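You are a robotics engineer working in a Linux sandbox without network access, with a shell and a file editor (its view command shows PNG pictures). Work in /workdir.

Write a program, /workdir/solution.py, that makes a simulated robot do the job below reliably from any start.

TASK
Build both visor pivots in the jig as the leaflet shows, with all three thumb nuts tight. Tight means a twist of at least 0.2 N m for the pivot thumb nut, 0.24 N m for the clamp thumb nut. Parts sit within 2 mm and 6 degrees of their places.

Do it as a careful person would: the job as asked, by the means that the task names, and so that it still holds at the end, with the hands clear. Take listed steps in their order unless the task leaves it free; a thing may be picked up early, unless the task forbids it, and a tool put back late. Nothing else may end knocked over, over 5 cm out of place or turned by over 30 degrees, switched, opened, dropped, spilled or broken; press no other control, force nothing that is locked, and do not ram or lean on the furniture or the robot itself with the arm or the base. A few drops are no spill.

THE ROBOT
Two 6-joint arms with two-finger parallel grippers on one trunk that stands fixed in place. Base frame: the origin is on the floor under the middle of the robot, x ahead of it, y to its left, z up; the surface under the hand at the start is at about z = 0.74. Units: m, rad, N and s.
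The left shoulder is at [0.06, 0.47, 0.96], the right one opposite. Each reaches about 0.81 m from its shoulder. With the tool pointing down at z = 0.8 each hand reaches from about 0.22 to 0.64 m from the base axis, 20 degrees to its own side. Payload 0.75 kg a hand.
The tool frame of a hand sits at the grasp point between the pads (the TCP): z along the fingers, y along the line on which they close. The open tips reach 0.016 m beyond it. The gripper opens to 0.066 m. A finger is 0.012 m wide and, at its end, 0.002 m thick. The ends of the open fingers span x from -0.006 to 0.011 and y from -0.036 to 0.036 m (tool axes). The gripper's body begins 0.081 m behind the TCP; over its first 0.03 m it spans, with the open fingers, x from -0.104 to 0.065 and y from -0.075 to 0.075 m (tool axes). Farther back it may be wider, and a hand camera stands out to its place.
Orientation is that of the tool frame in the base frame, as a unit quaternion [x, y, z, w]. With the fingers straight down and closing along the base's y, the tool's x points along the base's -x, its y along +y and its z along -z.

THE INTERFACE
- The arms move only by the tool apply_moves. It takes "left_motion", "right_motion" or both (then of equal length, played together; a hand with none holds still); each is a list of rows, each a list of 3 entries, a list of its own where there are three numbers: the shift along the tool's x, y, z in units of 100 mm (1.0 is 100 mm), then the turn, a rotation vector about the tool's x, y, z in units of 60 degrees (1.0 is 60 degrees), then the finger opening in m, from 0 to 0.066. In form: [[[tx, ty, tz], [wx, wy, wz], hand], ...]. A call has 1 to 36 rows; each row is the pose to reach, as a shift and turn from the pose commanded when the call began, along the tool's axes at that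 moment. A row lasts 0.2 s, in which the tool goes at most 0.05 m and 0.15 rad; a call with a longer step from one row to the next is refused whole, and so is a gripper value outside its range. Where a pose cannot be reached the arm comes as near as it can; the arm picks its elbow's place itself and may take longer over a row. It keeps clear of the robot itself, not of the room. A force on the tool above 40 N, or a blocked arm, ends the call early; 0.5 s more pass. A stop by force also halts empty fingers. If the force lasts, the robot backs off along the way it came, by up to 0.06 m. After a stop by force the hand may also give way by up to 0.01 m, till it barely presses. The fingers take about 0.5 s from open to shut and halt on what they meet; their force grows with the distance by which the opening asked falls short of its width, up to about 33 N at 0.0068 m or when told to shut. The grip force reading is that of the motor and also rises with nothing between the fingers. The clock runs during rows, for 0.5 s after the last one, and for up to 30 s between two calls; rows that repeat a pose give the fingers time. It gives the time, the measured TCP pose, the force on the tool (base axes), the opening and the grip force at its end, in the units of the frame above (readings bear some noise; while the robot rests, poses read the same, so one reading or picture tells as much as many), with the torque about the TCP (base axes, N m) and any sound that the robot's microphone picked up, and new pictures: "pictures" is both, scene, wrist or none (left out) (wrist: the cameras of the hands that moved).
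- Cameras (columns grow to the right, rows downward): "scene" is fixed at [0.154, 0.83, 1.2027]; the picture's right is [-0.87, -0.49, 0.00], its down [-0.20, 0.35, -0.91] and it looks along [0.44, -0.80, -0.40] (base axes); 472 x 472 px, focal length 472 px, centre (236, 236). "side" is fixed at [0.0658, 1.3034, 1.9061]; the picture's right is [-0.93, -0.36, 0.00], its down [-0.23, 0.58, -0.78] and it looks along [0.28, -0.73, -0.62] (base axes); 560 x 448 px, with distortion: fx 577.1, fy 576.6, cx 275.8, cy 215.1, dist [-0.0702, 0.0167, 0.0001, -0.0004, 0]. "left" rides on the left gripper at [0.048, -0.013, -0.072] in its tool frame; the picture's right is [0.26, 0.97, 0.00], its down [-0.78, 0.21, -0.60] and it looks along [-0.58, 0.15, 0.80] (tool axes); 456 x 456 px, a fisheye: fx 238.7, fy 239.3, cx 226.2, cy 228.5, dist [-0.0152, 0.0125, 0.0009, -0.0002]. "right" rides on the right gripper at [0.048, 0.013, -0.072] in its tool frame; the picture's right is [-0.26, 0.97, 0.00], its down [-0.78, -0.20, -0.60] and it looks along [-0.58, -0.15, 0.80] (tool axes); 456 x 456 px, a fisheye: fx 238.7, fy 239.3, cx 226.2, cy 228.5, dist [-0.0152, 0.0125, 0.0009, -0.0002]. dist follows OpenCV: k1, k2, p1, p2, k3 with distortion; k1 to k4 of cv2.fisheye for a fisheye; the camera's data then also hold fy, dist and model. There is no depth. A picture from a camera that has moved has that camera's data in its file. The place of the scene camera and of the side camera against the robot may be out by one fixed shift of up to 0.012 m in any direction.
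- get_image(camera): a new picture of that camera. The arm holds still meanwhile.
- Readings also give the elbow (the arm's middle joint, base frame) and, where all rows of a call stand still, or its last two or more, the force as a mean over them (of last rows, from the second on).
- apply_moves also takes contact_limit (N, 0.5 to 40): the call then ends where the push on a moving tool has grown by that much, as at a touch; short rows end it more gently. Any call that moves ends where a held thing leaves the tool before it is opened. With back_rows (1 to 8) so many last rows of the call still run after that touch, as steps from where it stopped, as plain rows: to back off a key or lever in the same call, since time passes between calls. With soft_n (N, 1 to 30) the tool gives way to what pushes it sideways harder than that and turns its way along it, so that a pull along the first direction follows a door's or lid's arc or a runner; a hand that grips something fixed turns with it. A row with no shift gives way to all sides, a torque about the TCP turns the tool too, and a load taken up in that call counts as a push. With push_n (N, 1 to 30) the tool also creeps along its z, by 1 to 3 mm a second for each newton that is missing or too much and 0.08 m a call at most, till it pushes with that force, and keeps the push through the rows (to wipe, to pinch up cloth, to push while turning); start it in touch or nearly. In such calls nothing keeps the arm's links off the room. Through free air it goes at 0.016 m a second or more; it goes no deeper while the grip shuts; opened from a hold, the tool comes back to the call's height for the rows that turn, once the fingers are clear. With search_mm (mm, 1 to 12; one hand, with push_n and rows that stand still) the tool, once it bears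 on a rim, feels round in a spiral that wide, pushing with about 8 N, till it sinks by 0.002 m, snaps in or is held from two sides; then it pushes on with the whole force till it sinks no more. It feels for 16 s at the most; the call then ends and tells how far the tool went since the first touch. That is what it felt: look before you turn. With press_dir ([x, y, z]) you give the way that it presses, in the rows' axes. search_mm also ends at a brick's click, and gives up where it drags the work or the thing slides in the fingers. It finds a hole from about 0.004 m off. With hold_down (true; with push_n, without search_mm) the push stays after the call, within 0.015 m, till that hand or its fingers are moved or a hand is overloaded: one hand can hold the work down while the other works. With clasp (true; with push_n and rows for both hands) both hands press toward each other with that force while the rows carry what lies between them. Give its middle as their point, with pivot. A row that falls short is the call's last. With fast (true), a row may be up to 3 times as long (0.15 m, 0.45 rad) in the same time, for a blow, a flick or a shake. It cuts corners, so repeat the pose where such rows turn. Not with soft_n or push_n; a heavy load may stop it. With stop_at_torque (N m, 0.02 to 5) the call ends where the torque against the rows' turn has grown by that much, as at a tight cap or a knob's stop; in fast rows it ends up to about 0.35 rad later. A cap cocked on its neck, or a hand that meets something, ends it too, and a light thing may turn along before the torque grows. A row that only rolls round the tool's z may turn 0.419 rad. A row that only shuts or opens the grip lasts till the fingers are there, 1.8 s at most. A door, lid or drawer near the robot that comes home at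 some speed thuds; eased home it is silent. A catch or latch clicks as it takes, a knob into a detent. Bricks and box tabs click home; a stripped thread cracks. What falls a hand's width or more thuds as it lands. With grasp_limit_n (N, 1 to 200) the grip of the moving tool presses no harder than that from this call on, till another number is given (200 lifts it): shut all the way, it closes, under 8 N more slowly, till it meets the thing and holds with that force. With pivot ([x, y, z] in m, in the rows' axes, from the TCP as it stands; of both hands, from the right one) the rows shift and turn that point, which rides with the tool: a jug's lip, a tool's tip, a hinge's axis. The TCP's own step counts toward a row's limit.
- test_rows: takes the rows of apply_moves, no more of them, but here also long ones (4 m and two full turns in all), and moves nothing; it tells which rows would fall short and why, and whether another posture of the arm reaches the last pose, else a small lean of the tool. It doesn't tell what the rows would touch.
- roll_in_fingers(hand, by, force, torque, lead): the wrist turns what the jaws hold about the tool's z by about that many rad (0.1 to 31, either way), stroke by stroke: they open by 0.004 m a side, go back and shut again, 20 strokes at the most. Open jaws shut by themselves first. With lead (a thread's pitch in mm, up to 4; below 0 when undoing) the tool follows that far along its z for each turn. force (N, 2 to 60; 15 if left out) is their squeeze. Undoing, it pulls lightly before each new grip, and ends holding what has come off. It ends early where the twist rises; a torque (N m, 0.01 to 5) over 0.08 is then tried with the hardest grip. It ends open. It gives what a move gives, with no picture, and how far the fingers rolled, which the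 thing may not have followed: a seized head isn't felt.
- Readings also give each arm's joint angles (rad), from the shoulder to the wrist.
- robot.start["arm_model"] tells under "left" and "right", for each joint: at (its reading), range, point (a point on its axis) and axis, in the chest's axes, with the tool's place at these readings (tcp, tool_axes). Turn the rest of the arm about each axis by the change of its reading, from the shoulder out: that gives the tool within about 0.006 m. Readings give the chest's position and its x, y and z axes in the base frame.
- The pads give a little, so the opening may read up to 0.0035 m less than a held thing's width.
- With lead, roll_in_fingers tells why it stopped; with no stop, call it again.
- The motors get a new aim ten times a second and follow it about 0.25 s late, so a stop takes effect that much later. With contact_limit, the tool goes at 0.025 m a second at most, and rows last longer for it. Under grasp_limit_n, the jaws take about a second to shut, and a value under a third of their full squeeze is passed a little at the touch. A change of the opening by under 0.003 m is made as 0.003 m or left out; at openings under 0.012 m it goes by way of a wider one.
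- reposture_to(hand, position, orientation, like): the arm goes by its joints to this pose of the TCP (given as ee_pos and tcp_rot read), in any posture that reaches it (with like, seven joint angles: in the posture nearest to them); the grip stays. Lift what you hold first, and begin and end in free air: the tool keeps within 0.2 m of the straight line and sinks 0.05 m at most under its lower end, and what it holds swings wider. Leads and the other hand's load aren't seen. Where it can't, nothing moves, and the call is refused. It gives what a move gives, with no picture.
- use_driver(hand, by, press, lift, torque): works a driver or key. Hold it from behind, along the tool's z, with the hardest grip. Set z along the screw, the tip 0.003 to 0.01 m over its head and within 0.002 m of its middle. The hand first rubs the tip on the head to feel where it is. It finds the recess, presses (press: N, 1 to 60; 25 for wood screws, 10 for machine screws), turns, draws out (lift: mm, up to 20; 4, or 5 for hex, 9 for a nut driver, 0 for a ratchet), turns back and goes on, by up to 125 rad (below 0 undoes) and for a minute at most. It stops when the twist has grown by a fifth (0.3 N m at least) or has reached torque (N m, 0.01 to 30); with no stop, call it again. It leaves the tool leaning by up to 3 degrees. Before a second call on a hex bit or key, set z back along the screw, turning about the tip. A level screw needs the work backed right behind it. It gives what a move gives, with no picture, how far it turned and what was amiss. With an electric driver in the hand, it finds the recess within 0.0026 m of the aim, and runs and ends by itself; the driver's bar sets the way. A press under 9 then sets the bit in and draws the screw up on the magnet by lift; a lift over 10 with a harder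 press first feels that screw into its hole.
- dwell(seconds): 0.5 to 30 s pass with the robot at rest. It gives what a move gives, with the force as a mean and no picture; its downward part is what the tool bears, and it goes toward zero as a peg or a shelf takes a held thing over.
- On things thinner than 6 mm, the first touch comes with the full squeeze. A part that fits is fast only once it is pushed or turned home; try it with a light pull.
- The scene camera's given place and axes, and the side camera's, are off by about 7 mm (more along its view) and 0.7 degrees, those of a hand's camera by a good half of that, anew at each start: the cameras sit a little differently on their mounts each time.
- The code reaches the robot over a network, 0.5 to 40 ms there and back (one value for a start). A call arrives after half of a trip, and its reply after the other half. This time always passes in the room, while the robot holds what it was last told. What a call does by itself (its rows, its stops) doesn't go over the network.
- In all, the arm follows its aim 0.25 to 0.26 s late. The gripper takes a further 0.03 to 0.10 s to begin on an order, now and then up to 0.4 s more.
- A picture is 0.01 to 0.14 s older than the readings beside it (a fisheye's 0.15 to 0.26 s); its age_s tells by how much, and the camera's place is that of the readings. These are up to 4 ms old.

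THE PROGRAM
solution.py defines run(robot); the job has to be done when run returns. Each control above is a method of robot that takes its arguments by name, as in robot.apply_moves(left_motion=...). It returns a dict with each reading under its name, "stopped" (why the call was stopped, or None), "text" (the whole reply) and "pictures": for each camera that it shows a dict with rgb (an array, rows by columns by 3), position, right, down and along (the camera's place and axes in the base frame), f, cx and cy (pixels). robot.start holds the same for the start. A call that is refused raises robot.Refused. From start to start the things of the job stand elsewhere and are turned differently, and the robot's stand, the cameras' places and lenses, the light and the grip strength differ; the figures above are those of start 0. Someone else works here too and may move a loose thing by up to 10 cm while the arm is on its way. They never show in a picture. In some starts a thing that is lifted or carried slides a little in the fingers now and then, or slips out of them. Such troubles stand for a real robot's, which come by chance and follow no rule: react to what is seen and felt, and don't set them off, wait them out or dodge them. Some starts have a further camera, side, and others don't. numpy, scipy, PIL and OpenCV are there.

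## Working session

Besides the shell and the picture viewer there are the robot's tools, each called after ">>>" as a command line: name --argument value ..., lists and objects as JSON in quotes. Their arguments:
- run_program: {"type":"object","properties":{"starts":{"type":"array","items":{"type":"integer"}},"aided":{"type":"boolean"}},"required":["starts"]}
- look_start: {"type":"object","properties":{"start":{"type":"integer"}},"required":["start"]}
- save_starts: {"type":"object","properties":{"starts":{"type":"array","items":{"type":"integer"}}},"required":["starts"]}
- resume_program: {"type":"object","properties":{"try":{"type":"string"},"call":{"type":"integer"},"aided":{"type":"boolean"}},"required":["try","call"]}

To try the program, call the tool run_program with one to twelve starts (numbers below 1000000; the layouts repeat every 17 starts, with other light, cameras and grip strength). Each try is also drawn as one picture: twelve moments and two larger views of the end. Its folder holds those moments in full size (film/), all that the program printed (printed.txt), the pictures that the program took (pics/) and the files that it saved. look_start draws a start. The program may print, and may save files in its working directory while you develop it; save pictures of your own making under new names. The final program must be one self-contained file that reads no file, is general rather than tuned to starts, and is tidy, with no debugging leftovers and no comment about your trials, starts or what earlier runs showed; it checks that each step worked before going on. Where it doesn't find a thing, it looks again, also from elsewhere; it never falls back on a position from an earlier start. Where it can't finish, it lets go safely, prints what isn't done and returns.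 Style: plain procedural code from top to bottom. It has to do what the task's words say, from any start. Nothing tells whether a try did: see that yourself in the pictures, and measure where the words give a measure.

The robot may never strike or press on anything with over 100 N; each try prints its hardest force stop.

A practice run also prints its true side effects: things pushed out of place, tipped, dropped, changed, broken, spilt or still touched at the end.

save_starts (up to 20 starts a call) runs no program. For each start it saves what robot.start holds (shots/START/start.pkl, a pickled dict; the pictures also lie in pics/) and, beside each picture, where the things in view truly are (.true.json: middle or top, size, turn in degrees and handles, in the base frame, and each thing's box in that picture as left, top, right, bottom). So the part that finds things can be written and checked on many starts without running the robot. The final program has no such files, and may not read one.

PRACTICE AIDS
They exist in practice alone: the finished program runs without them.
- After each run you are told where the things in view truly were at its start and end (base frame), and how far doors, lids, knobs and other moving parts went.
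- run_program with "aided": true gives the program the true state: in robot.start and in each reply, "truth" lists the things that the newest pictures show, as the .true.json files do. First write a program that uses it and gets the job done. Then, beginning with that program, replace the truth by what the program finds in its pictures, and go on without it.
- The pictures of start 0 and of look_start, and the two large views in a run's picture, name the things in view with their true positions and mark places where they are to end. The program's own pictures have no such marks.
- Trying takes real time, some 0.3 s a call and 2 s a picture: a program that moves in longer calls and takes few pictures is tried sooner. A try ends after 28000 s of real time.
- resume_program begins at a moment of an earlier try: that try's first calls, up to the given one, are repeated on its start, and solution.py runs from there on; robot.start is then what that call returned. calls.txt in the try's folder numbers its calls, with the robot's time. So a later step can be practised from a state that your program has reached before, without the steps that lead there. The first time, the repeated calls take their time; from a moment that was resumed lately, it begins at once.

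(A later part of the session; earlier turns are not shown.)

```bash
cd /workdir; cat src/a_head.py src/b_arm.py
```

```text
"""Builds two visor pivots in their jig. Lengths are in mm, angles in rad, poses are 4 x 4 matrices."""
from itertools import product

import cv2
import numpy as np
from scipy.spatial import ConvexHull
from scipy.spatial.transform import Rotation

HANDS = ('left', 'right')
TABLE = 740.0
state = {}
arms = {}


# ---------------------------------------------------------------- poses

def shift(x=0.0, y=0.0, z=0.0):
    T = np.eye(4)
    T[:3, 3] = x, y, z
    return T


def turn(x=0.0, y=0.0, z=0.0):
    T = np.eye(4)
    T[:3, :3] = cv2.Rodrigues(np.array([x, y, z], float))[0]
    return T


def step(d):
    """The pose made of the shift d[:3] and the rotation vector d[3:]."""
    return shift(*d[:3]) @ turn(*d[3:])


def unstep(T):
    return np.r_[T[:3, 3], Rotation.from_matrix(T[:3, :3]).as_rotvec()]


def inv(T):
    U = np.eye(4)
    U[:3, :3] = T[:3, :3].T
    U[:3, 3] = -T[:3, :3].T @ T[:3, 3]
    return U


def apply(T, points):
    return np.asarray(points, float) @ T[:3, :3].T + T[:3, 3]


def norm(v):
    return np.linalg.norm(v, axis=-1)


def unit(v):
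    return v / np.maximum(norm(v), 1e-9)[..., None]


def wrap(angle):
    return (angle + np.pi) % (2 * np.pi) - np.pi


def yaw_of(T):
    return np.arctan2(T[1, 0] - T[0, 1], T[0, 0] + T[1, 1])


def tilt_of(T):
    return np.arccos(np.clip(T[2, 2], -1, 1))


def flat(x, y, z, yaw=0.0):
    return shift(x, y, z) @ turn(z=yaw)


DOWN = turn(y=np.pi)


# ---------------------------------------------------------------- arms

JOINTS = [0, 1, 3, 4, 5, 6]
SHOULDER = np.eye(6)[1]    # the joint that lowers the whole arm
WRIST = 199.7          # from the wrist's centre to the TCP
REACH = 594.0          # from the shoulder to the wrist's centre
TIP = 15.8             # from the TCP to the fingertips
WRIST_STIFFNESS = 12.5   # N m for each rad that the last joint trails its command
GIVE = np.array([6, 6, 2.8, 9, 3.6, 0]) / 1e6      # rad by which each joint yields to a torque of 1 N mm
TRUNK = 214.0          # the middle of the gripper's body has to stay ahead of this
OPEN = 66.0
CLEAR = 865.0          # height of the TCP on the way from place to place
LOWEST = np.array([-1.9, -1.2, 0.5, -1.3, 0.2, -2.98])
HIGHEST = np.array([1.9, 1.2, 2.9, 1.3, 2.15, 2.98])


def set_up_arm(hand, start):
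    model = start['arm_model'][hand]
    chest = np.array(start['chest position'])
    home = shift(*1000 * (model['tcp'] + chest))
    home[:3, :3] = Rotation.from_matrix(np.array(model['tool_axes']).T).as_matrix()
    points = 1000 * (np.array(model['point']) + chest)[JOINTS]
    arms[hand] = dict(
        home=home, at=np.array(model['at'])[JOINTS], points=points, shoulder=points[1],
        axes=unit(np.array(model['axis'])[JOINTS]),
        sense=np.sign(model['axis'][0][2]),    # of the first and last joints: the arms are mirror images
        mount=inv(read_pose(hand, start)) @ picture_pose(start['pictures'][hand]),
        errors=np.zeros(12),       # of the six joints' readings, and of the camera's mount
        lag=np.array([[-2.5, 6, -0.5, -2, -4, -3], [2.8, 43, 11, 2, 4, 3]]) / 1000,
        landing=np.array([2, 6, 6, -1, 1, 2]) / 1000, landings=1,
        command=None, opening=OPEN, holds=None)


def forward(hand, q, jacobian=False):
    arm = arms[hand]
    T, axes, points = np.eye(4), [], []
    for axis, point, angle in zip(arm['axes'], arm['points'], q - arm['at']):
        axes.append(T[:3, :3] @ axis)
        points.append(apply(T, point))
        joint = turn(*axis * angle)
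        joint[:3, 3] = point - joint[:3, :3] @ point
        T = T @ joint
    T = T @ arm['home']
    if jacobian:
        return T, np.r_[np.cross(axes, T[:3, 3] - points).T, np.transpose(axes)]
    return T


def pose_gap(goal, T):
    return np.r_[goal[:3, 3] - T[:3, 3], cv2.Rodrigues(goal[:3, :3] @ T[:3, :3].T)[0].ravel()]


def inverse(hand, goal, q):
    scale = np.array([1, 1, 1, 300, 300, 300])
    for _ in range(25):
        T, J = forward(hand, q, True)
        J = J * scale[:, None]
        d = np.linalg.solve(J.T @ J + 5 * np.eye(6), J.T @ (pose_gap(goal, T) * scale))
        q = q + d / max(1, abs(d).max() / 0.4)
        if abs(d).max() < 1e-5:
            break
    return q


def stretch(hand, T):
    return norm(apply(T, [0, 0, -WRIST]) - arms[hand]['shoulder'])


def posture(hand, goal):
    """The true joint angles for a pose of the tool, or None if it is out of reach."""
    if stretch(hand, goal) > REACH:
        return None
    out = apply(goal, [0, 0, -WRIST]) - arms[hand]['shoulder']
    swing = np.arctan2(out[1], out[0])
    swing, roll = arms[hand]['sense'] * np.array([swing, wrap(swing - yaw_of(goal @ DOWN))])
    q = inverse(hand, goal, np.array([swing, 0.5, 1.4, 0, 1.25, roll]))
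    q[5] = wrap(q[5])
    read = q - arms[hand]['errors'][:6]
    if (read < LOWEST).any() or (read > HIGHEST).any() or norm(pose_gap(goal, forward(hand, q))) > 0.2:
        return None
    return q


def clear_of_trunk(T):
    return apply(T, [(-60, 0, -125), (0, 43, -70), (0, -43, -70)])[:, 0].min() > TRUNK


def read_pose(hand, reply):
    T = shift(*1000 * np.array(reply[hand + '_ee_pos']))
    T[:3, :3] = Rotation.from_quat(reply[hand + '_tcp_rot']).as_matrix()
    return T


def read_joints(hand):
    """The joint angles that agree best with both the angles and the pose as they read."""
    q = np.array(state['reply'][hand + '_joint angles'])[JOINTS]
    T, J = forward(hand, q, True)
    scale = np.array([1, 1, 1, 200, 200, 200]) / 200
    J = J * scale[:, None]
    gap = pose_gap(read_pose(hand, state['reply']), T) * scale
    return q + np.linalg.solve(J.T @ J + np.eye(6), J.T @ gap)


def tool(hand):
    """Where the tool truly is."""
    return forward(hand, read_joints(hand) + arms[hand]['errors'][:6])


def gap_of(hand):
    return 1000 * state['reply'][hand + '_opening']


def push_of(hand):
    """The upward force on the tool."""
    return state['reply'][hand + '_ft_force'][2]


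def call(control, **arguments):
    state['reply'] = getattr(state['robot'], control)(**arguments)
    return state['reply']


def send(hand, rows, **options):
    """Plays rows, each a step from the pose now commanded, with the opening that the hand has been given."""
    arm = arms[hand]
    motion = [[[float(v) for v in d[:3] / 100], [float(v) for v in d[3:] * 3 / np.pi], float(arm['opening']) / 1000]
              for d in rows]
    reply = call('apply_moves', **{hand + '_motion': motion}, **options)
    if reply['stopped'] or 'short by' in reply['text']:
        arm['command'] = None
    if arm['holds'] and ('left the tool' in reply['text'] or gap_of(hand) < arm['holds']['gap'] - 5):
        raise Trouble('the %s slipped out of the fingers' % release(hand, known=False)['kind'])
    return reply


def release(hand, known=True):
    """Books what the hand held as a loose part again."""
    hold, arms[hand]['holds'] = arms[hand]['holds'], None
    state['loose'].append(dict(kind=hold['kind'], pose=tool(hand) @ hold['pose'], flat=known))
    return state['loose'][-1]


def renew_command(hand):
    """Tells the arm anew where it is to be, since rows only give steps from there; after a stop, where it is."""
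    arm, here = arms[hand], np.clip(read_joints(hand) - 0.012 * SHOULDER, LOWEST - 0.05, HIGHEST + 0.05)
    for q in [here] if arm['command'] is None else [arm['command'], here]:
        T = forward(hand, q)
        try:
            call('reposture_to', hand=hand, position=(T[:3, 3] / 1000).tolist(),
                 orientation=Rotation.from_matrix(T[:3, :3]).as_quat().tolist(), like=np.insert(q, 2, 0).tolist())
        except state['robot'].Refused:
            continue
        arm['command'] = q
        return
    raise Trouble('the %s arm takes no command where it is' % hand)


def command_of(hand):
    """The joint angles that the arm has been told to take."""
    if arms[hand]['command'] is None:
        renew_command(hand)
    return arms[hand]['command']


def play(hand, commands, **options):
    """Plays a row for each of these joint commands. Tells whether all were played."""
    arm = arms[hand]
    while commands:
        batch, commands = commands[:20], commands[20:]
        origin = inv(forward(hand, command_of(hand)))
        arm['command'] = batch[-1]
        send(hand, [unstep(origin @ forward(hand, q)) for q in batch], **({} if commands else options))
        if arm['command'] is None:
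            return False
    return True


def lags(hand, q):
    """How far friction and weight hold the joints off their commands as they rise (first row) and as they fall."""
    reach = norm((apply(forward(hand, q), [0, 0, -WRIST]) - arms[hand]['shoulder'])[:2])
    return arms[hand]['lag'] + np.outer([30e-6, 68e-6], SHOULDER) * (reach - 500)


def bear(hand, goals, load):
    """Leads the tool through nearby poses while it presses straight down as if it were to sink by load more.
    With no load (None) the joints are left in the middle of their friction."""
    offsets, commands = arms[hand]['errors'][:6], []
    q = read_joints(hand) + offsets
    lag = lags(hand, q).mean(0)
    if load is not None:
        give = forward(hand, q, True)[1][2] * [0, 1, 1, 0, 0, 0]
        lag = np.r_[lag[0], lags(hand, q)[0, 1], lag[2:]] + load * give / (give @ give)
    for goal in goals:
        q = inverse(hand, goal, q)
        commands.append(q - offsets - lag)
    play(hand, commands)


def press_down(hand, distance, load):
    bear(hand, [shift(z=-d) @ tool(hand) for d in np.r_[np.arange(0, distance, 2.5), distance, distance]], load)


def lowered(hand, q, depth):
    """The joint angles with which the shoulder alone has let the tool down by depth."""
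    return q - SHOULDER * depth / forward(hand, q, True)[1][2, 1]


def lifted(hand, q, height):
    """The command with which the shoulder, that has come down under the command q, lifts the tool again."""
    return lowered(hand, q, -height) - SHOULDER * np.ptp(lags(hand, q)[:, 1])


def poise(hand, goal, above, vigour=1.0, tolerance=0.6, point=(0, 0, 0), **options):
    """Lifts the tool, shakes the joints loose and lets it down by the shoulder alone till it is so far above a nearby
    goal; and again, while a point that rides with the tool would miss its place there."""
    arm, offsets = arms[hand], arms[hand]['errors'][:6]
    aim = lowered(hand, inverse(hand, goal, read_joints(hand) + offsets), -above) - offsets
    swing = vigour * np.array([12, 0, -20, 20, 20, 20]) / 1000
    for k in range(5):
        q = aim - arm['landing']
        up = lifted(hand, q, 10 * vigour - above)
        rows = [up + swing * share for share in (1, 1, 0.5, 0.2, 0, 0)] + [(up + 2 * q) / 3, q, q]
        if not play(hand, [(command_of(hand) + rows[0]) / 2] + rows, **options):
            continue
        arm['landings'] += 1
        arm['landing'] += (read_joints(hand) - aim) / min(arm['landings'], 3)
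        end = forward(hand, lowered(hand, read_joints(hand) + offsets, tool(hand)[2, 3] - goal[2, 3]))
        note('     poise', (end - goal)[:2] @ np.r_[point, 1], round(tool(hand)[2, 3] - goal[2, 3], 1),  #D
             (read_joints(hand) - q) * 1e3, 'Fz', state['reply'][hand + '_ft_force'][2])  #D
        if norm(apply(end, point) - apply(goal, point)) < tolerance * (1 + k / 5):
            return


def sink(hand, depth, **options):
    """Lets the tool down slowly by the shoulder alone."""
    q = command_of(hand)
    play(hand, [lowered(hand, q, d) for d in np.r_[np.arange(2, depth, 2), depth, depth]], **options)


def roll(hand, angle, **options):
    """Turns the last joint so that the tool rolls to this angle from the middle of its range."""
    arm = arms[hand]
    by = angle - arm['sense'] * command_of(hand)[5]
    arm['command'] = np.r_[arm['command'][:5], arm['sense'] * angle]
    return send(hand, [np.eye(6)[5] * a for a in np.linspace(0, by, int(abs(by) / 0.41) + 2)[1:]], **options)


def follow(hand, path, rest=0, free=True, **options):
    """Leads the joints through the readings in path, each commanded ahead by what its friction holds back.
    A move through free air also shows how much that is."""
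    arm, command = arms[hand], command_of(hand)
    last, run, commands = read_joints(hand), np.zeros(6), []
    lag = lags(hand, last)
    stuck = np.array([np.minimum(lag[0], last - command), np.maximum(lag[1], last - command)])
    before = last, command, arm['lag'].copy()  #D
    for q in path:
        moves = abs(q - last) > 0.0012
        run = np.where(moves, q - last + run * (run * (q - last) > 0), run)
        lag = lags(hand, q)
        aim = np.where(moves, q - np.where(run > 0, *np.where(abs(run) < 0.03, stuck, lag)), command)
        d = unstep(inv(forward(hand, command)) @ forward(hand, aim))
        count = int(max(norm(d[:3]) / 46, norm(d[3:]) / 0.142)) + 1
        commands += [command + (aim - command) * k / count for k in range(1, count + 1)]
        last, command = np.where(moves, q, last), aim
    if not play(hand, commands + [command] * rest, **options):
        return False
    seen = read_joints(hand) - command
    MOVES.append((hand, before, np.array(path[-3:]), len(path), run, command, read_joints(hand)))  #D
    for side, sign in enumerate((1, -1)):
        change = np.clip(seen - lag[side], -0.012, 0.012) * [0.2, 0.35, 0.15, 0.15, 0.1, 0.2]
        arm['lag'][side] += change * (run * sign > 0.02) * free
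    return True


def move(hand, *goals, pace=42.0, rest=0, force=(0, 0, 0), **options):
    """Takes the tool along straight lines through true poses, leading it by what it takes to exert a force."""
    offsets = arms[hand]['errors'][:6]
    q0, path = read_joints(hand) + offsets, []
    for goal in goals:
        q1 = posture(hand, goal)
        if q1 is None:
            raise Trouble('the %s hand cannot reach %s' % (hand, goal[:3, 3].round()))
        start = forward(hand, q0)
        count = int(max(norm(goal[:3, 3] - start[:3, 3]) / pace, norm(unstep(inv(start) @ goal)[3:]) / 0.13)) + 1
        for k in np.arange(1, count + 1) / count:
            q = q0 + (q1 - q0) * k
            T, J = forward(hand, q, True)
            T[:3, 3] = start[:3, 3] + (goal[:3, 3] - start[:3, 3]) * k
            path.append((inverse(hand, T, q) if stretch(hand, T) < REACH + 3 else q) - offsets + GIVE * (force @ J[:3]))
        q0 = q1
    return follow(hand, path, rest, not any(force), **options)


def within_reach(hand, T, limit=REACH - 8):
    """T, leant outward about its TCP as far as the arm's length asks."""
    out = unit((T[:3, 3] - arms[hand]['shoulder']) * [1, 1, 0])
    for lean in np.arange(0, 1.0, 0.02):
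        leant = shift(*T[:3, 3]) @ turn(out[1] * lean, -out[0] * lean) @ shift(*-T[:3, 3]) @ T
        if stretch(hand, leant) < limit:
            break
    return leant


def raised(hand, T, height):
    """The pose straight above T at this height, drawn in toward the shoulder if the arm is too short for it."""
    T = shift(z=max(0.0, height - T[2, 3])) @ T
    inward = unit((arms[hand]['shoulder'] - T[:3, 3]) * [1, 1, 0])
    while stretch(hand, T) > REACH - 1:
        T = shift(*inward) @ T
    return T


def travel(hand, goal, **options):
    """Goes to a pose over the top of everything on the table."""
    for _ in range(2):
        here = tool(hand)
        way = [raised(hand, T, CLEAR) for T in (here, goal) if T[2, 3] < CLEAR - 12]
        if norm(here[:2, 3] - goal[:2, 3]) < 25 and min(here[2, 3], goal[2, 3]) > CLEAR - 45:
            way = []
        if move(hand, *[T for T in way if posture(hand, T) is not None], goal, **options):
            return
    raise Trouble('the %s arm is stopped on its way' % hand)


def draw_back(hand, distance=34.0, **options):
    """Draws the hand straight back along its fingers."""
    here = tool(hand)
    q = read_joints(hand) + arms[hand]['errors'][:6]
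    path = [inverse(hand, here @ shift(z=-d), q) - arms[hand]['errors'][:6] for d in np.r_[2, 6, 11, 20, distance]]
    follow(hand, path, **options)


def set_fingers(hand, opening, rest=1, **options):
    arms[hand]['opening'] = opening
    send(hand, [np.zeros(6)] * (1 + rest), **options)


def park(hand):
    side = np.sign(arms[hand]['shoulder'][1])
    goal = flat(330, 420 * side, 900) @ DOWN
    if norm(tool(hand)[:3, 3] - goal[:3, 3]) > 30:
        travel(hand, goal)


class Trouble(Exception):
    """A step cannot be done."""
```

```bash
cd /workdir; cat src/f_grip.py
```

```text
# ---------------------------------------------------------------- planning grips and resting places

# For each part: where along it the pads take it, how high over its foot the fingertips end, its width there.
GRIPS = dict(plate=(13.5, 3.0, 53.3), clamp=(0, 5.5, 31.5), pawl=(-2, 3.5, 11.8), buffer=(0, 3.2, 12.5),
             catch=(13.5, 3.5, 12.0), wheel=(0, 3.3, 36.5), cover=(4, 2.8, 54.2), nut=(0, 3.5, 25.0))
HOUSING = np.array(list(product((-109, 70), (-80, 80), (-76, -146))))    # the gripper's body and its way in
HOUSING_PLANES = solid(HOUSING)
CELL = 2.5
CORNER = np.array([150, -750])
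TAKEN = 99


def use(hand):
    """Gets the other arm out of this hand's way."""
    park(HANDS[hand == 'left'])


def standing(skip=None):
    """All that stands on the table, as (kind, pose)."""
    jig = state['things']['jig']
    return [('board', state['things'][hand]) for hand in HANDS] + [('jig', jig)] * (skip != 'jig') \
        + [(kind, jig @ T) for kind, T in state['built'] if skip != 'jig'] \
        + [(part['kind'], part['pose']) for part in state['loose'] if part is not skip]


def hand_points(opening):
    """Points on the fingers and the corners of the gripper's body."""
    blade = FINGER[0].reshape(2, 2, 2, 3)
    blade = np.array([blade[0] + (blade[1] - blade[0]) * k for k in (0, 0.07, 0.2, 0.4, 0.7, 1)])
    points = np.concatenate([(blade[:, 0] + (blade[:, 1] - blade[:, 0]) * k).reshape(-1, 3) for k in (0, 0.5, 1)])
    points = points + [0, opening / 2, 0]
    return np.r_[points, points * [1, -1, 1], HOUSING]


def room(T, opening, things):
    """How near the hand comes to the table or to these things."""
    points = apply(T, hand_points(opening))
    gaps, low = [points[:, 2].min() - TABLE], apply(T, HOUSING)[:, 2].min() < TABLE + 66
    for kind, U in things:
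        if low:
            gaps.append(-depth_in(HOUSING_PLANES, apply(inv(T) @ U, SHAPES[kind]['edges'][::3, :3])).max())
        if norm(U[:2, 3] - T[:2, 3]) < 2 * SHAPES[kind]['size'] + 120:
            bodies = SHAPES[kind]['solids'] if is_over('jig', U[:3, 3]) else [SHAPES[kind]['hull']]
            gaps += [-depth_in(planes, apply(inv(U), points)).max() for planes in bodies]
    return min(gaps)


def grip_on(kind, spin, pitch=0.0, roll=0.0, x=None):
    """The tool's pose in the part's frame, with the part in the middle of the pads."""
    return flat(GRIPS[kind][0] if x is None else x, 0, GRIPS[kind][1] + 2.5, spin) @ DOWN @ turn(y=pitch) \
        @ turn(x=roll) @ shift(-4, 0, 2.5 - TIP)


def spins(kind):
    return np.radians(np.arange(0, 360, 15 if SHAPES[kind].get('round') else 180))


def reachable(hand, T, limit=REACH - 10):
    """Whether the hand gets to a pose and to the place above it, with some turn of the wrist to spare."""
    if any(stretch(hand, U) > limit or not clear_of_trunk(U) for U in (T, T @ shift(z=-30))):
        return False
    q = posture(hand, T)
    return q is not None and abs(q[5]) < HIGHEST[5] - 0.2


def free_opening(T, width, things):
    """The opening with which the hand best gets down to a grip, and the room that it then has."""
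    openings = [min(OPEN, width + extra) for extra in (14, 10, 7)]
    return max(((o, min(2.5, room(T, o, things), (o - width) / 2 - 2.5)) for o in openings), key=lambda c: c[1])


def floor_plan(skip):
    """The height of the free surfaces over the table, and TAKEN elsewhere."""
    plan = np.zeros((260, 600), np.uint8)
    for kind, T in standing(skip):
        outline = cv2.convexHull(cells_of(apply(T, SHAPES[kind]['corners']))[:, ::-1].astype(np.int32))
        cv2.fillConvexPoly(plan, outline, 8 if kind == 'board' else TAKEN)
    return plan


def cells_of(points):
    return np.round((points[..., :2] - CORNER) / CELL).astype(int).clip(0, (259, 599))


def footprint(kind, margin):
    """Points that cover a part's outline, widened by a margin."""
    low, high = SHAPES[kind]['corners'].min(0) - margin, SHAPES[kind]['corners'].max(0) + margin
    xs, ys = (np.linspace(a, b, int((b - a) / 7) + 2) for a, b in zip(low[:2], high[:2]))
    points = np.array([(x, y, 0) for x in xs for y in ys])
    return points[norm(points) < high[0] + 1] if SHAPES[kind].get('round') else points


def resting_places(part, takers):
    """Poses in which a part would lie flat and free where one of these hands reaches it from straight above."""
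    kind, plan, front = part['kind'], floor_plan(part), state['front']
    sides = [state['things'][hand][1, 3] for hand in HANDS]
    grid = np.array([(x, y, 0) for x in np.arange(front + 30, front + 290, 8.0)
                     for y in np.arange(sides[1] - 100, sides[0] + 100, 8.0)])
    far = np.min([norm((grid - arms[hand]['shoulder'])[:, :2]) for hand in takers], 0)
    grid, places = grid[(far < REACH - 24) & (far > 290)], []
    for margin in (24, 15):
        for yaw in np.radians(np.arange(0, 360, 15)):
            U = turn(z=yaw) @ shift(-GRIPS[kind][0])
            points = grid[:, None] + apply(U, footprint(kind, margin))
            heights = plan[tuple(np.moveaxis(cells_of(points), -1, 0))]
            good = (np.ptp(heights, axis=1) == 0) & (heights[:, 0] < TAKEN) & (points[..., 0].min(1) > front)
            cost = norm(grid[:, :2] - middle_of(part)[:2]) + 300 * (margin < 20)
            places += [(cost[k], shift(*grid[k, :2], TABLE + heights[k, 0].item()) @ U) for k in np.flatnonzero(good)]
    return np.array([T for _, T in sorted(places, key=lambda pair: pair[0])]).reshape(-1, 4, 4)


def rough_grips(part):
    """All ways to take a part as it lies, the plainest first: (tool in the part's frame, width)."""
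    kind, found = part['kind'], []
    x, _, width = GRIPS[kind]
    places = [(spin, x, width, 0) for spin in spins(kind)]
    if kind in ('pawl', 'catch'):
        middle, length = SHAPES[kind]['middle'][0], np.ptp(SHAPES[kind]['corners'][:, 0])
        places += [(spin, middle + d, width, 0.1) for spin in spins(kind) for d in (-5, 5)]
        places += [(spin + np.pi / 2, middle, length, 0.5) for spin in spins(kind)]
    if kind in ('plate', 'cover'):
        places += [(spin, other, width, 0.2) for spin in spins(kind) for other in (-8, 26, 42)]
    for spin, x, width, cost in places:
        for pitch in np.radians(np.arange(-135, 225, 7.5)):
            for roll in [0] + [k * 3 / width for k in (-1, 1)]:
                G = grip_on(kind, spin, pitch, roll, x)
                lean = tilt_of(part['pose'] @ G @ DOWN)
                if lean < 0.9:
                    found.append((cost + lean + tilt_of(G @ DOWN) + abs(roll) * width / 8, G, width))
    return [(G, width) for _, G, width in sorted(found, key=lambda c: c[0])]


def plan_move(part, takers):
    """A way to take a part and lay it down flat for one of the takers: (hand, grip, opening, tool at the end)."""
    things, grips = standing(part), rough_grips(part)
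    nearest = sorted(HANDS, key=lambda h: norm(middle_of(part) - arms[h]['shoulder']))
    for goals in (resting_places(part, takers), resting_places(part, nearest[:1])):
        for needed in (2.0, 0.7):
            for hand in nearest:
                for G, width in grips:
                    if stretch(hand, part['pose'] @ G) > REACH - 10:
                        continue
                    opening, gap = free_opening(part['pose'] @ G, width, things)
                    if gap < needed:
                        G = G @ shift(z=-1.5)
                        opening, gap = free_opening(part['pose'] @ G, width, things)
                    if gap < needed or not reachable(hand, part['pose'] @ G):
                        continue
                    end = way_down(hand, goals @ righted(part['kind'], G), opening, things)
                    if end is not None:
                        return hand, G, opening, end
    return None


def way_down(hand, ends, opening, things):
    """An early one of these poses of the tool that the hand reaches with room to let go, or None."""
    far = norm((ends @ [0, 0, -WRIST, 1])[:, :3] - arms[hand]['shoulder'])
    ends = ends[(far < REACH - 20) & (far > 300)][:200:5]
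    return next((T for T in ends if reachable(hand, T) and room(T, opening, things) > 1), None)


def righted(kind, G):
    """The tool's pose to a resting place when it sets a part down as upright as the hand's lean allows."""
    lean, pad = tilt_of(G @ DOWN), apply(G, [4, 0, TIP - 2.5])
    axis = unit(np.cross(G[:3, 2], [0, 0, -1]))
    U = shift(*pad) @ turn(*axis * max(0, lean - 0.8)) @ shift(*-pad)
    tips = apply(U @ G, hand_points(15))[:, 2].min()
    return shift(z=max(1 - lowest(kind, U), 2.2 - tips)) @ U @ G


def plan_drag(part, hand):
    """A way to draw a part toward the shoulder with shut fingers behind it: (poses of the tool, shift), or None."""
    middle, things, found = middle_of(part), standing(part), []
    points, inward = apply(part['pose'], SHAPES[part['kind']]['edges'][:, :3]), arms[hand]['shoulder'] - middle
    for slant, height in product(np.arange(-1, 1.1, 0.2), (2.5, 10.5)):
        U = flat(*middle[:2], TABLE + height, np.arctan2(inward[1], inward[0]) + slant)
        along, aside, up = apply(inv(U), points).T
        path = [within_reach(hand, U @ flat(along[abs(aside) < 12].min() + x, 0, TIP, np.pi) @ DOWN, REACH - 14)
                for x in range(-22, 51, 12)]
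        if up[abs(aside) < 12].max() > 3 and all(reachable(hand, T, REACH) and room(T, 0, things) > 1 for T in path):
            rub = max(depth_in(SHAPES[kind]['hull'], apply(inv(T), points + U[:3, 0] * d)).max()
                      for kind, T in things for d in (20, 40, 60))
            found.append((max(rub, 0) + 3 * abs(slant) + height / 2, path, 57 * U[:3, 0]))
    return min(found, key=lambda c: c[0])[1:] if found else None


# ---------------------------------------------------------------- taking and laying down

def settle_at(hand, goal, tolerance=1.2, **options):
    """Moves to a pose, and again while it has come to rest off it. Tells whether it has got there."""
    move(hand, goal, pace=14, rest=1, **options)
    gap = pose_gap(goal, tool(hand))
    note('   arrive', gap * [1, 1, 1, 1e3, 1e3, 1e3])  #D
    for _ in range(3):
        if abs(pose_gap(goal, tool(hand))[:3]).max() > tolerance:
            move(hand, goal, rest=1, **options)
            note('   again ', pose_gap(goal, tool(hand)) * [1, 1, 1, 1e3, 1e3, 1e3])  #D
    return norm(pose_gap(goal, tool(hand))[:3]) < tolerance + 3


def in_hand(hand, view, slack=1.0):
    """Fits the held part to a view of the fingers. Tells whether it is still there."""
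    hold, view = arms[hand]['holds'], dict(prepare(view), q=None)
    kind, expected = hold['kind'], hold['pose']
    spread = np.array([2, 1, 0.5, 0.01, 0.03, 0.02]) * slack
    if SHAPES[kind].get('round'):
        expected = expected @ turn(z=-yaw_of(DOWN @ expected))
        spread[5] = 0.001
    starts = [expected, slide(kind, [expected], view, 12)[0][1]]
    result = max((fit(kind, T, [view], spread, prior=expected) for T in starts), key=lambda r: r['score'])
    note('   in hand', kind, unstep(inv(expected) @ result['pose']) * [1, 1, 1, 1e3, 1e3, 1e3],  #D
         round(result['score'], 2), round(result['seen'], 2), 'gap %.1f' % gap_of(hand))  #D
    hold['pose'] = result['pose']
    return result['score'] > 0.35


def take(hand, part, G, opening):
    """Picks a part up with the grip G. Tells whether the hand has it."""
    kind = part['kind']
    use(hand)
    arms[hand]['opening'] = opening
    travel(hand, part['pose'] @ G @ shift(z=-30))
    renew_command(hand)
    view = take_view(hand)
    start = slide(kind, [part['pose']], view, 16)[0][1]
    result = fit(kind, start, [view], [4, 4, 0.1, 0.002, 0.002, 0.001 if SHAPES[kind].get('round') else 0.05])
    keep('hover', view, kind=kind, pose=result['pose'])  #D
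    note('take', hand, kind, unstep(inv(part['pose']) @ result['pose']) * [1, 1, 1, 1e3, 1e3, 1e3],  #D
         round(result['score'], 2))  #D
    if result['score'] < 0.42 or norm((result['pose'] - part['pose'])[:3, 3]) > 7:
        return False
    part['pose'] = result['pose']
    if not settle_at(hand, part['pose'] @ G):
        draw_back(hand)
        return False
    set_fingers(hand, 0, pictures='wrist', grasp_limit_n=200)
    held = inv(tool(hand)) @ part['pose']
    held[1, 3] -= apply(held, [apply(G, [4, 0, TIP - 2.5])[0], 0, 5])[1]
    view = take_view(hand)
    arms[hand]['holds'] = dict(kind=kind, pose=held, gap=gap_of(hand))
    state['loose'] = [other for other in state['loose'] if other is not part]
    gripped = gap_of(hand) > 4 and in_hand(hand, view)
    keep('closed', view, kind=kind, held=arms[hand]['holds']['pose'])  #D
    if gripped:
        draw_back(hand)
    else:
        let_go(hand, opening)
    return gripped


def let_go(hand, opening):
    """Opens the fingers and draws them back from what they held."""
    if arms[hand]['holds']:
        release(hand)
    set_fingers(hand, min(OPEN, opening))
    draw_back(hand)


def put_down(hand, end, opening):
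    travel(hand, end @ shift(z=-30))
    move(hand, end, pace=14, rest=1)
    let_go(hand, opening)


def draw_near(part):
    """Draws a part toward the nearer shoulder."""
    hand = min(HANDS, key=lambda h: norm(middle_of(part) - arms[h]['shoulder']))
    plan = plan_drag(part, hand)
    if plan is None:
        raise Trouble('there is no way to take the %s' % part['kind'])
    path, d = plan
    note('drag', hand, part['kind'], show(path[0] @ DOWN), d)  #D
    use(hand)
    set_fingers(hand, 0, grasp_limit_n=200)
    travel(hand, path[0] @ shift(z=-30))
    settle_at(hand, path[0])
    move(hand, *path[1:], pace=8, rest=1)
    note('   dragged', pose_gap(path[-1], tool(hand))[:3])  #D
    move(hand, shift(*d[:2] / -8, 3) @ tool(hand))
    draw_back(hand)
    part['pose'] = shift(*d) @ part['pose']


def lay_aside(part, takers):
    """Lays a part down flat and free, if it can be where one of the takers reaches it. With no grip, draws it nearer."""
    plan = plan_move(part, takers)
    if plan is None:
        return draw_near(part)
    hand, G, opening, end = plan
    note('lay aside', hand, part['kind'], 'grip', show(G @ DOWN), 'to', show(end @ DOWN))  #D
    if take(hand, part, G, opening):
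        put_down(hand, end, opening)


def free_hand(hand):
    """After a mishap: lays down what the hand holds, or lets go where it is, and lifts it clear."""
    hold = arms[hand]['holds']
    if hold:
        draw_back(hand)
        part, opening = dict(kind=hold['kind'], pose=tool(hand) @ hold['pose']), min(OPEN, hold['gap'] + 10)
        end = way_down(hand, resting_places(part, [hand]) @ righted(hold['kind'], inv(hold['pose'])), opening, standing())
        if end is None:
            raise Trouble('there is no room to lay down the %s' % hold['kind'])
        put_down(hand, end, opening)
    elif tool(hand)[2, 3] < CLEAR - 40:
        let_go(hand, gap_of(hand) + 9)
```

```bash
cd /workdir; sed -n 1,330p src/g_work.py
```

```text
# ---------------------------------------------------------------- the jig and what goes on it

# For each part: its place on the back plate (plate and clamp nut: on the jig), the direction from which the pads
# close on it there (None: any), and the pins that it meets on its way down, each as the part's height over its
# place when it meets the pin, the place of the hole along the part, and how freely the arm may shake then.
PLACES = dict(plate=((54, 0, DECK), 0, [(6.0, 0, 1)]),
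              clamp=((0, 0, 27), None, [(15.5, 0, 1)]),
              pawl=((47, 16, 8, -0.03), 0, [(8.0, 0, 1)]),
              buffer=((32, 2, 8), np.pi / 2, [(8.0, 0, 1)]),
              catch=((30, -16, 8), 0, [(8.0, 10, 1)]),
              wheel=((0, 0, 8), 0, [(29.0, 0, 1), (9.5, 0, 0.8)]),
              cover=((0, 0, 18), 0, [(19.0, 0, 1), (6.0, 56, 0.5)]),
              nut=((0, 0, 26), None, [(11.0, 0, 1)]))
TWISTS = dict(clamp=0.24, nut=0.2)       # N m, at least
STEPS = [(kind, side) for kind, sides in zip(PLACES, [(0, 1), (0,)] + [(1, 0), (0, 1)] * 3) for side in sides]


def place_of(kind, side):
    """A part's pose on the jig."""
    under = np.eye(4) if kind in ('plate', 'clamp') else shift(*PLACES['plate'][0])
    return turn(z=side * np.pi) @ under @ flat(*PLACES[kind][0])


def fitting_point(kind, side):
    return apply(place_of(kind, side), [GRIPS[kind][0], 0, 0])


def fitters(kind, side):
    """The hands that reach a part's place from straight above."""
    point = apply(state['things']['jig'], fitting_point(kind, side))
    return [hand for hand in HANDS if norm((point - arms[hand]['shoulder'])[:2]) < REACH - 17]


def see_work(view, radius=14):
    """Fits the jig, with what is built on it, to a view; the back plate under the hand counts most.
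    Tells whether it was there."""
    hold, jig = arms[view['hand']]['holds'], state['things']['jig']
    others = [(hold['kind'], view_tool(view) @ hold['pose'])] if hold else []
    under = (inv(jig) @ view_tool(view))[0, 3]
    SHAPES['work'] = joined([('jig', np.eye(4), 0.3 if len(state['built']) > 1 else 1)] + [
        (kind, T, 1 if kind == 'plate' and T[0, 3] * under > -1000 else 0.3) for kind, T in state['built']])
    jig, spread = flat(*jig[:2, 3], TABLE, yaw_of(jig)), [5, 5, 1, 0.005, 0.005, 0.05]
    starts = [jig @ turn(z=a) for a in np.arange(-(radius // 10), radius // 10 + 1) * 0.02]
    start = slide('work', starts, view, radius, others, blur=1 + radius / 20)[0][1]
    result = max((fit('work', start @ shift(*d), [view], spread, others, start, reaches=(3, 2))
                  for d in ((0, 0), (2.5, 0), (-2.5, 0), (0, 2), (0, -2))), key=lambda r: r['score'])
    result = fit('work', result['pose'], [view], spread, others, start, reaches=(2, 1.5, 1.5))
    note('   work', unstep(inv(state['things']['jig']) @ result['pose']) * [1, 1, 1, 1e3, 1e3, 1e3],  #D
         round(result['score'], 2), round(result['seen'], 2))  #D
    if result['score'] > 0.35:
        state['things']['jig'] = result['pose']
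    return result['score'] > 0.35


def overview(hand, x, y, lean):
    arms[hand]['opening'] = OPEN
    return look_from(hand, within_reach(hand, shift(x, y, 915) @ turn(y=-lean) @ DOWN))


def find_jig(views):
    """Finds the jig again in views from high up, wherever it has been pushed, and then from close by."""
    before = state['things']['jig']
    yaws = yaw_of(before) + np.radians(np.arange(-87, 88, 3))
    for jig in (best_place('jig', fixture_map(views), yaws, -0.7, before[:2, 3], 160), before):
        state['things']['jig'], middle = jig, apply(jig, [0, 0, DECK])
        hand = views[-1]['hand']
        view = look_from(hand, viewpoint(hand, middle, 110, 0, 0))
        keep('drawn', view)  #D
        note('jig at', show(jig))  #D
        if see_work(view, 30):
            return
    raise Trouble('the jig is not to be found')


# ---------------------------------------------------------------- bringing the jig within reach

# The jig's moves are planned on a grid of stands, each a place on the table (x + iy) and a yaw.
STAND_STEP = np.array([6.0, 6.0, 0.3])
STAND_GRID = (57, 81, 9)
OWN_STAND = (46, 40, 4)
PUSHED_AT, SWINGS_ABOUT = 105.0, -70.0       # along the jig


def as_complex(points):
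    return points[..., 0] + 1j * points[..., 1]


def look_up(image, places):
    return image[tuple(cells_of(np.c_[places.real, places.imag]).T)]


def cost_of_stands(at, yaw, spare):
    """How awkward the work would be with the jig standing so; endless where some place on it is out of reach."""
    points = at + np.exp(1j * yaw) * as_complex(np.array([[fitting_point(*job)] for job in STEPS]))
    left, right = (abs(points - as_complex(arms[hand]['shoulder'])) + spare for hand in HANDS)
    from_right = np.array([(side != (np.sin(yaw) < 0)) | (kind == 'clamp') for kind, side in STEPS])
    passed_over = (np.where(from_right, right, left) > REACH - 15).sum(0)
    inside = at.real - 130 * abs(np.cos(yaw)) - 50 * abs(np.sin(yaw)) - state['front'] - spare
    return np.where((np.minimum(left, right).max(0) < REACH - 19) & (inside > -10),
                    25 * passed_over + 4 * (4 - inside).clip(0), np.inf)


def tolls_of(at, yaw, own):
    """What it costs to pass through each stand: little over the bare table, much where loose parts lie."""
    plan, covered = floor_plan('jig'), np.zeros((2, len(at)))
    plan[:cells_of(np.array([state['front'] - 15, 0]))[0]] = 8
    for angle in np.unique(yaw):
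        outline = apply(turn(z=angle), np.c_[box(-133, 133, -53, 53), np.zeros(4)])[:, 1::-1] / CELL + 60
        under = cv2.fillConvexPoly(np.zeros((121, 121), np.float32), np.round(outline).astype(np.int32), 1)
        for row, height in zip(covered, (8, TAKEN)):
            row[yaw == angle] = look_up(cv2.filter2D(np.float32(plan == height), -1, under), at[yaw == angle])
    barred, parts = covered
    return np.where(barred < barred[own] + 0.5, 180 * (parts > 0.5) + 6 * (barred > 0.5), np.inf)


def moves_from(at, yaw, own):
    """Each pull and push: what it is from the jig's own stand, and for all stands where it leads and what it costs.
    An arm is strong enough for these only near the line to its shoulder."""
    def index(places, yaws):
        steps = np.c_[places.real - at[0].real, places.imag - at[0].imag, yaws - yaw[0]] / STAND_STEP
        return np.ravel_multi_index(tuple(steps.round().astype(int).T), STAND_GRID, 'clip').astype(np.int32)

    toll, crowded = tolls_of(at, yaw, own), cv2.dilate(floor_plan('jig'), np.ones((15, 15))) > 0
    for hand, way, slant in product(HANDS, (1, -1), (0, 0.24, -0.24)):
        line = as_complex(arms[hand]['shoulder']) - at
        along, cost = way * line / abs(line) * np.exp(1j * slant), 90.0
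        for length in range(6, 181, 6):
            to, far = index(at + along * length, yaw), np.maximum(abs(line), abs(line - along * length))
            cost = cost + toll[to] + 3.5 - way + 5 * abs(slant) + np.where(far < REACH + 105, far > REACH + 40, np.inf)
            if length == 18 or length > 18 and length % 12 == 0:
                d = along[own] * length
                yield (pull_jig, hand, np.array([d.real, d.imag, 0])), to, np.float32(cost)
    for hand, end, sense in product(HANDS, (1, -1), (1, -1)):
        pivot, lever = at + SWINGS_ABOUT * end * np.exp(1j * yaw), end * (PUSHED_AT - SWINGS_ABOUT - 65j * sense)
        cost = np.where(look_up(crowded, pivot + lever * np.exp(1j * yaw)), np.inf, 150)
        for angle in sense * STAND_STEP[2] * np.arange(4):
            heading = np.exp(1j * (yaw + angle))
            to = index(pivot - SWINGS_ABOUT * end * heading, yaw + angle)
            line = pivot + lever * heading - as_complex(arms[hand]['shoulder'])
            across, beyond = abs(np.cos(np.angle(line / heading))), (abs(line) - REACH + 14).clip(0)
            cost = cost + np.where((across < 0.8) & (beyond < 100), 15 * across + beyond / 5 + 4 * toll[to], np.inf)
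            if angle:
                yield (push_jig, hand, end, angle), to, np.float32(cost)


def next_move():
    """The first move on the cheapest way to a good stand, as an action and its arguments; None if the jig has one."""
    jig, own = state['things']['jig'], np.ravel_multi_index(OWN_STAND, STAND_GRID)
    steps = (np.indices(STAND_GRID).reshape(3, -1).T - OWN_STAND) * STAND_STEP
    at, yaw = as_complex(jig[:2, 3] + steps[:, :2]), yaw_of(jig) + steps[:, 2]
    moves, value = list(moves_from(at, yaw, own)), np.float32(cost_of_stands(at, yaw, 10 * steps.any(1)))
    stay = value[own]
    for _ in range(5):
        for _, to, cost in moves:
            value = np.minimum(value, cost + value[to])
    note('plan', value[own], stay, show(jig), 'front', state['front'])  #D
    if value[own] == np.inf:
        raise Trouble('there is no room to bring the jig within reach')
    return min(moves, key=lambda m: m[2][own] + value[m[1][own]])[0] if value[own] < stay else None


def swung(end, angle):
    """The jig's pose when a push from the side at one end (1 or -1) has swung it by this angle."""
    return state['things']['jig'] @ shift(SWINGS_ABOUT * end) @ turn(z=angle) @ shift(-SWINGS_ABOUT * end)


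def push_path(hand, end, angle):
    """The poses with which shut fingers come up to the jig's side, swing it and leave it."""
    toward = np.sign(end * angle)
    for way, face in ((1, 11), (-1, 5)):
        touch = flat(PUSHED_AT * end, -toward * (50 + face), 6 + TIP, -way * toward * np.pi / 2) @ DOWN
        stages = [(0, 12)] + [(k, 0) for k in np.linspace(0, 1.05, 7)] + [(1.05, 14)]
        path = [within_reach(hand, swung(end, angle * k) @ touch @ shift(-way * back), REACH - 14) for k, back in stages]
        if all(reachable(hand, T, REACH) for T in path):
            return path
    raise Trouble('the %s hand cannot swing the jig' % hand)


def look_at_jig(hand, goal):
    view = look_from(hand, goal)
    keep('stud', view)  #D
    if not see_work(view, 25):
        raise Trouble('the jig is not where it was')


def push_jig(hand, end, angle):
    """Swings the jig by pushing one end of it aside."""
    use(hand)
    arms[hand]['opening'] = OPEN
    look_at_jig(hand, raised(hand, push_path(hand, end, angle)[0], TABLE + 80))
    set_fingers(hand, 0, grasp_limit_n=200)
    path = push_path(hand, end, angle)
    note('push', hand, end, angle, show(path[0] @ DOWN), show(path[-2] @ DOWN))  #D
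    settle_at(hand, path[0], 2.5)
    move(hand, path[1], pace=8)
    move(hand, *path[2:-1], pace=6, force=13 * unit((path[1] - path[0])[:3, 3]) + [0, 0, 3])
    note('   pushed', pose_gap(path[-2], tool(hand))[:3], np.array(state['reply'][hand + '_ft_force']))  #D
    move(hand, shift(*(path[-1] - path[-2])[:2, 3], 4) @ tool(hand))
    draw_back(hand)
    state['things']['jig'] = swung(end, angle)


def pull_jig(hand, d):
    """Takes the jig by its middle stud, or the nut on it, with one pad behind it, and slides it by d."""
    use(hand)
    stud = apply(state['things']['jig'], [0, 0, 32])
    out = unit((stud - arms[hand]['shoulder']) * [1, 1, 0])
    line = d * np.sign(d @ out)
    for lean in np.arange(0, 1.0, 0.04):
        G = turn(z=np.arctan2(line[1], line[0])) @ turn(y=-lean) @ turn(z=np.pi / 2) @ DOWN @ shift(-4, 0, 5 - TIP)
        if all(reachable(hand, shift(*stud + d * k) @ G, REACH - 12) for k in (0, 1)):
            break
    arms[hand]['opening'] = opening = 28 + 20 * (len(state['built']) > 2)
    look_at_jig(hand, shift(*stud) @ G @ shift(z=-45))
    stud = apply(state['things']['jig'], [0, 0, 30 + 5 * lean + (5 + 8 * lean) * bool(state['built'])])
    note('pull', hand, stud, d, lean)  #D
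    settle_at(hand, shift(*stud) @ G, 2.5)
    set_fingers(hand, 0, grasp_limit_n=200)
    start = tool(hand)
    for _ in range(5):
        if gap_of(hand) < 3 or move(hand, shift(*d) @ start, pace=4, rest=1, force=15 * unit(d) + [0, 0, 9]):
            break
    bear(hand, [tool(hand)], None)
    note('   pulled', (tool(hand) - start)[:3, 3], gap_of(hand))  #D
    state['things']['jig'] = shift(*(tool(hand) - start)[:2, 3]) @ state['things']['jig']
    let_go(hand, opening)


def place_jig():
    """Pulls and swings the jig till the hands reach all places on it from straight above."""
    for _ in range(9):
        best = next_move()
        if best is None:
            return
        action, hand, *arguments = best
        action(hand, *arguments)
        x, y = state['things']['jig'][:2, 3]
        find_jig([overview(hand, x - 30 - 40 * k, y + 50 * k, 0) for k in (-1, 1)])
    if not all(fitters(*job) for job in STEPS):
        raise Trouble('the jig does not come within reach')


# ---------------------------------------------------------------- fitting parts

def plan_fitting(part, side):
    """A grip with which a hand can both take a part and fit it: (hand, grip, opening, pose on the jig), or None."""
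    kind, things, found = part['kind'], standing(part), []
    closing = PLACES[kind][1]
    for hand in fitters(kind, side) if part['flat'] else ():
        for spin in spins(kind):
            G = grip_on(kind, spin)
            opening, gap = free_opening(part['pose'] @ G, GRIPS[kind][2], things)
            if gap < 2 or not reachable(hand, part['pose'] @ G):
                continue
            ways = spins(kind)[::3] if closing is None else [closing, closing + np.pi]
            for way in ways if SHAPES[kind].get('round') else [spin]:
                end = state['things']['jig'] @ place_of(kind, side) @ grip_on(kind, way)
                if reachable(hand, end, REACH - 6):
                    cost = sum(abs(posture(hand, T)[5]) for T in (part['pose'] @ G, end)) - gap * 4
                    found.append((cost, hand, G, opening, way))
    return min(found, key=lambda c: c[0])[1:] if found else None


def aim(hand, kind, side, way, offset):
    """The tool's pose that holds the part at this offset from its place."""
    held = arms[hand]['holds']['pose']
    goal = state['things']['jig'] @ place_of(kind, side) @ offset
    if SHAPES[kind].get('round'):
        goal = goal @ turn(z=way - yaw_of(inv(held) @ DOWN))
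    return goal @ inv(held)


def error_of(hand, kind, side):
    """The held part's pose to its place."""
    return inv(state['things']['jig'] @ place_of(kind, side)) @ tool(hand) @ arms[hand]['holds']['pose']


def see_both(hand):
    """Finds the held part and the work in a picture."""
    view, hold = take_view(hand), arms[hand]['holds']
    found = in_hand(hand, view, 2), see_work(view)
    keep('over', view, kind=hold['kind'], held=hold['pose'], jig=state['things']['jig'], built=list(state['built']))  #D
    if not all(found):
        raise Trouble('the %s is not where it should be' % ('jig' if found[0] else hold['kind']))
    if tilt_of(DOWN @ hold['pose']) > 0.25:
        raise Trouble('the %s has tipped in the fingers' % hold['kind'])


def find_pin(hand, kind, side, way, level, hole, vigour):
    """Sets the held part down on a pin, each time where the hole is then most likely to meet it, till it sinks.
    A hole far along the part is met by swinging the part about the pin that it is on already."""
    def miss():
        return apply(error_of(hand, kind, side), [hole, 0, 0]) - [hole, 0, level]

    line, swings = np.arange(-3, 3.01, 0.2), hole > 30
    spots = np.stack(np.meshgrid(line * (not swings), line), -1)
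    along_tool = spots @ (inv(state['things']['jig'] @ place_of(kind, side)) @ tool(hand))[:2, :2]
    chance = np.exp(-norm(along_tool / [1.2, 0.65]) ** 2) + 0.04 * np.exp(-norm(spots / 2.5) ** 2)
    arms[hand]['landings'], sunk = 1, -2.6 if kind == 'nut' else -3.3
    for _ in range(4 if swings else 13):
        x, y = spots.reshape(-1, 2)[cv2.GaussianBlur(chance, (0, 0), 2.5).argmax()]
        goal = aim(hand, kind, side, way, flat(0, 0, level, y / hole) if swings else shift(x, y, level))
        poise(hand, goal, 3, vigour, 1.5 if level > 25 else 0.6, apply(arms[hand]['holds']['pose'], [hole, 0, 0]))
        sink(hand, max(2, miss()[2] + 4.3))
        note('     sunk', miss(), 'Fz', state['reply'][hand + '_ft_force'][2])  #D
        if miss()[2] > -3.3 and (miss()[2] < -1 or push_of(hand) < 4.7):
            sink(hand, 3)
        see_both(hand)
        if sunk <= miss()[2] < -1.5 and push_of(hand) < 5.5:
            sink(hand, 3)
            see_both(hand)
        note('   peck', level, np.array([x, y]), miss(), unstep(error_of(hand, kind, side))[3:] * 1e3,  #D
             'F', np.array(state['reply'][hand + '_ft_force']), arms[hand]['landing'] * 1e3)  #D
        if miss()[2] < sunk:
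            return
        chance *= 1 - 0.85 * np.exp(-(norm(spots - miss()[:2] * [not swings, 1]) / 0.8) ** 4)
    raise Trouble('the %s does not go onto its pin' % kind)


def fit_part(hand, kind, side, way):
    """Carries the held part to its place and pushes it home, or as far as its thread. Gives its height then."""
    pins = PLACES[kind][2]
    travel(hand, aim(hand, kind, side, way, shift(z=pins[0][0] + 11)))
    renew_command(hand)
    see_both(hand)
    note('   hover', unstep(error_of(hand, kind, side)) * [1, 1, 1, 1e3, 1e3, 1e3])  #D
    for k, pin in enumerate(pins):
        if k:
```

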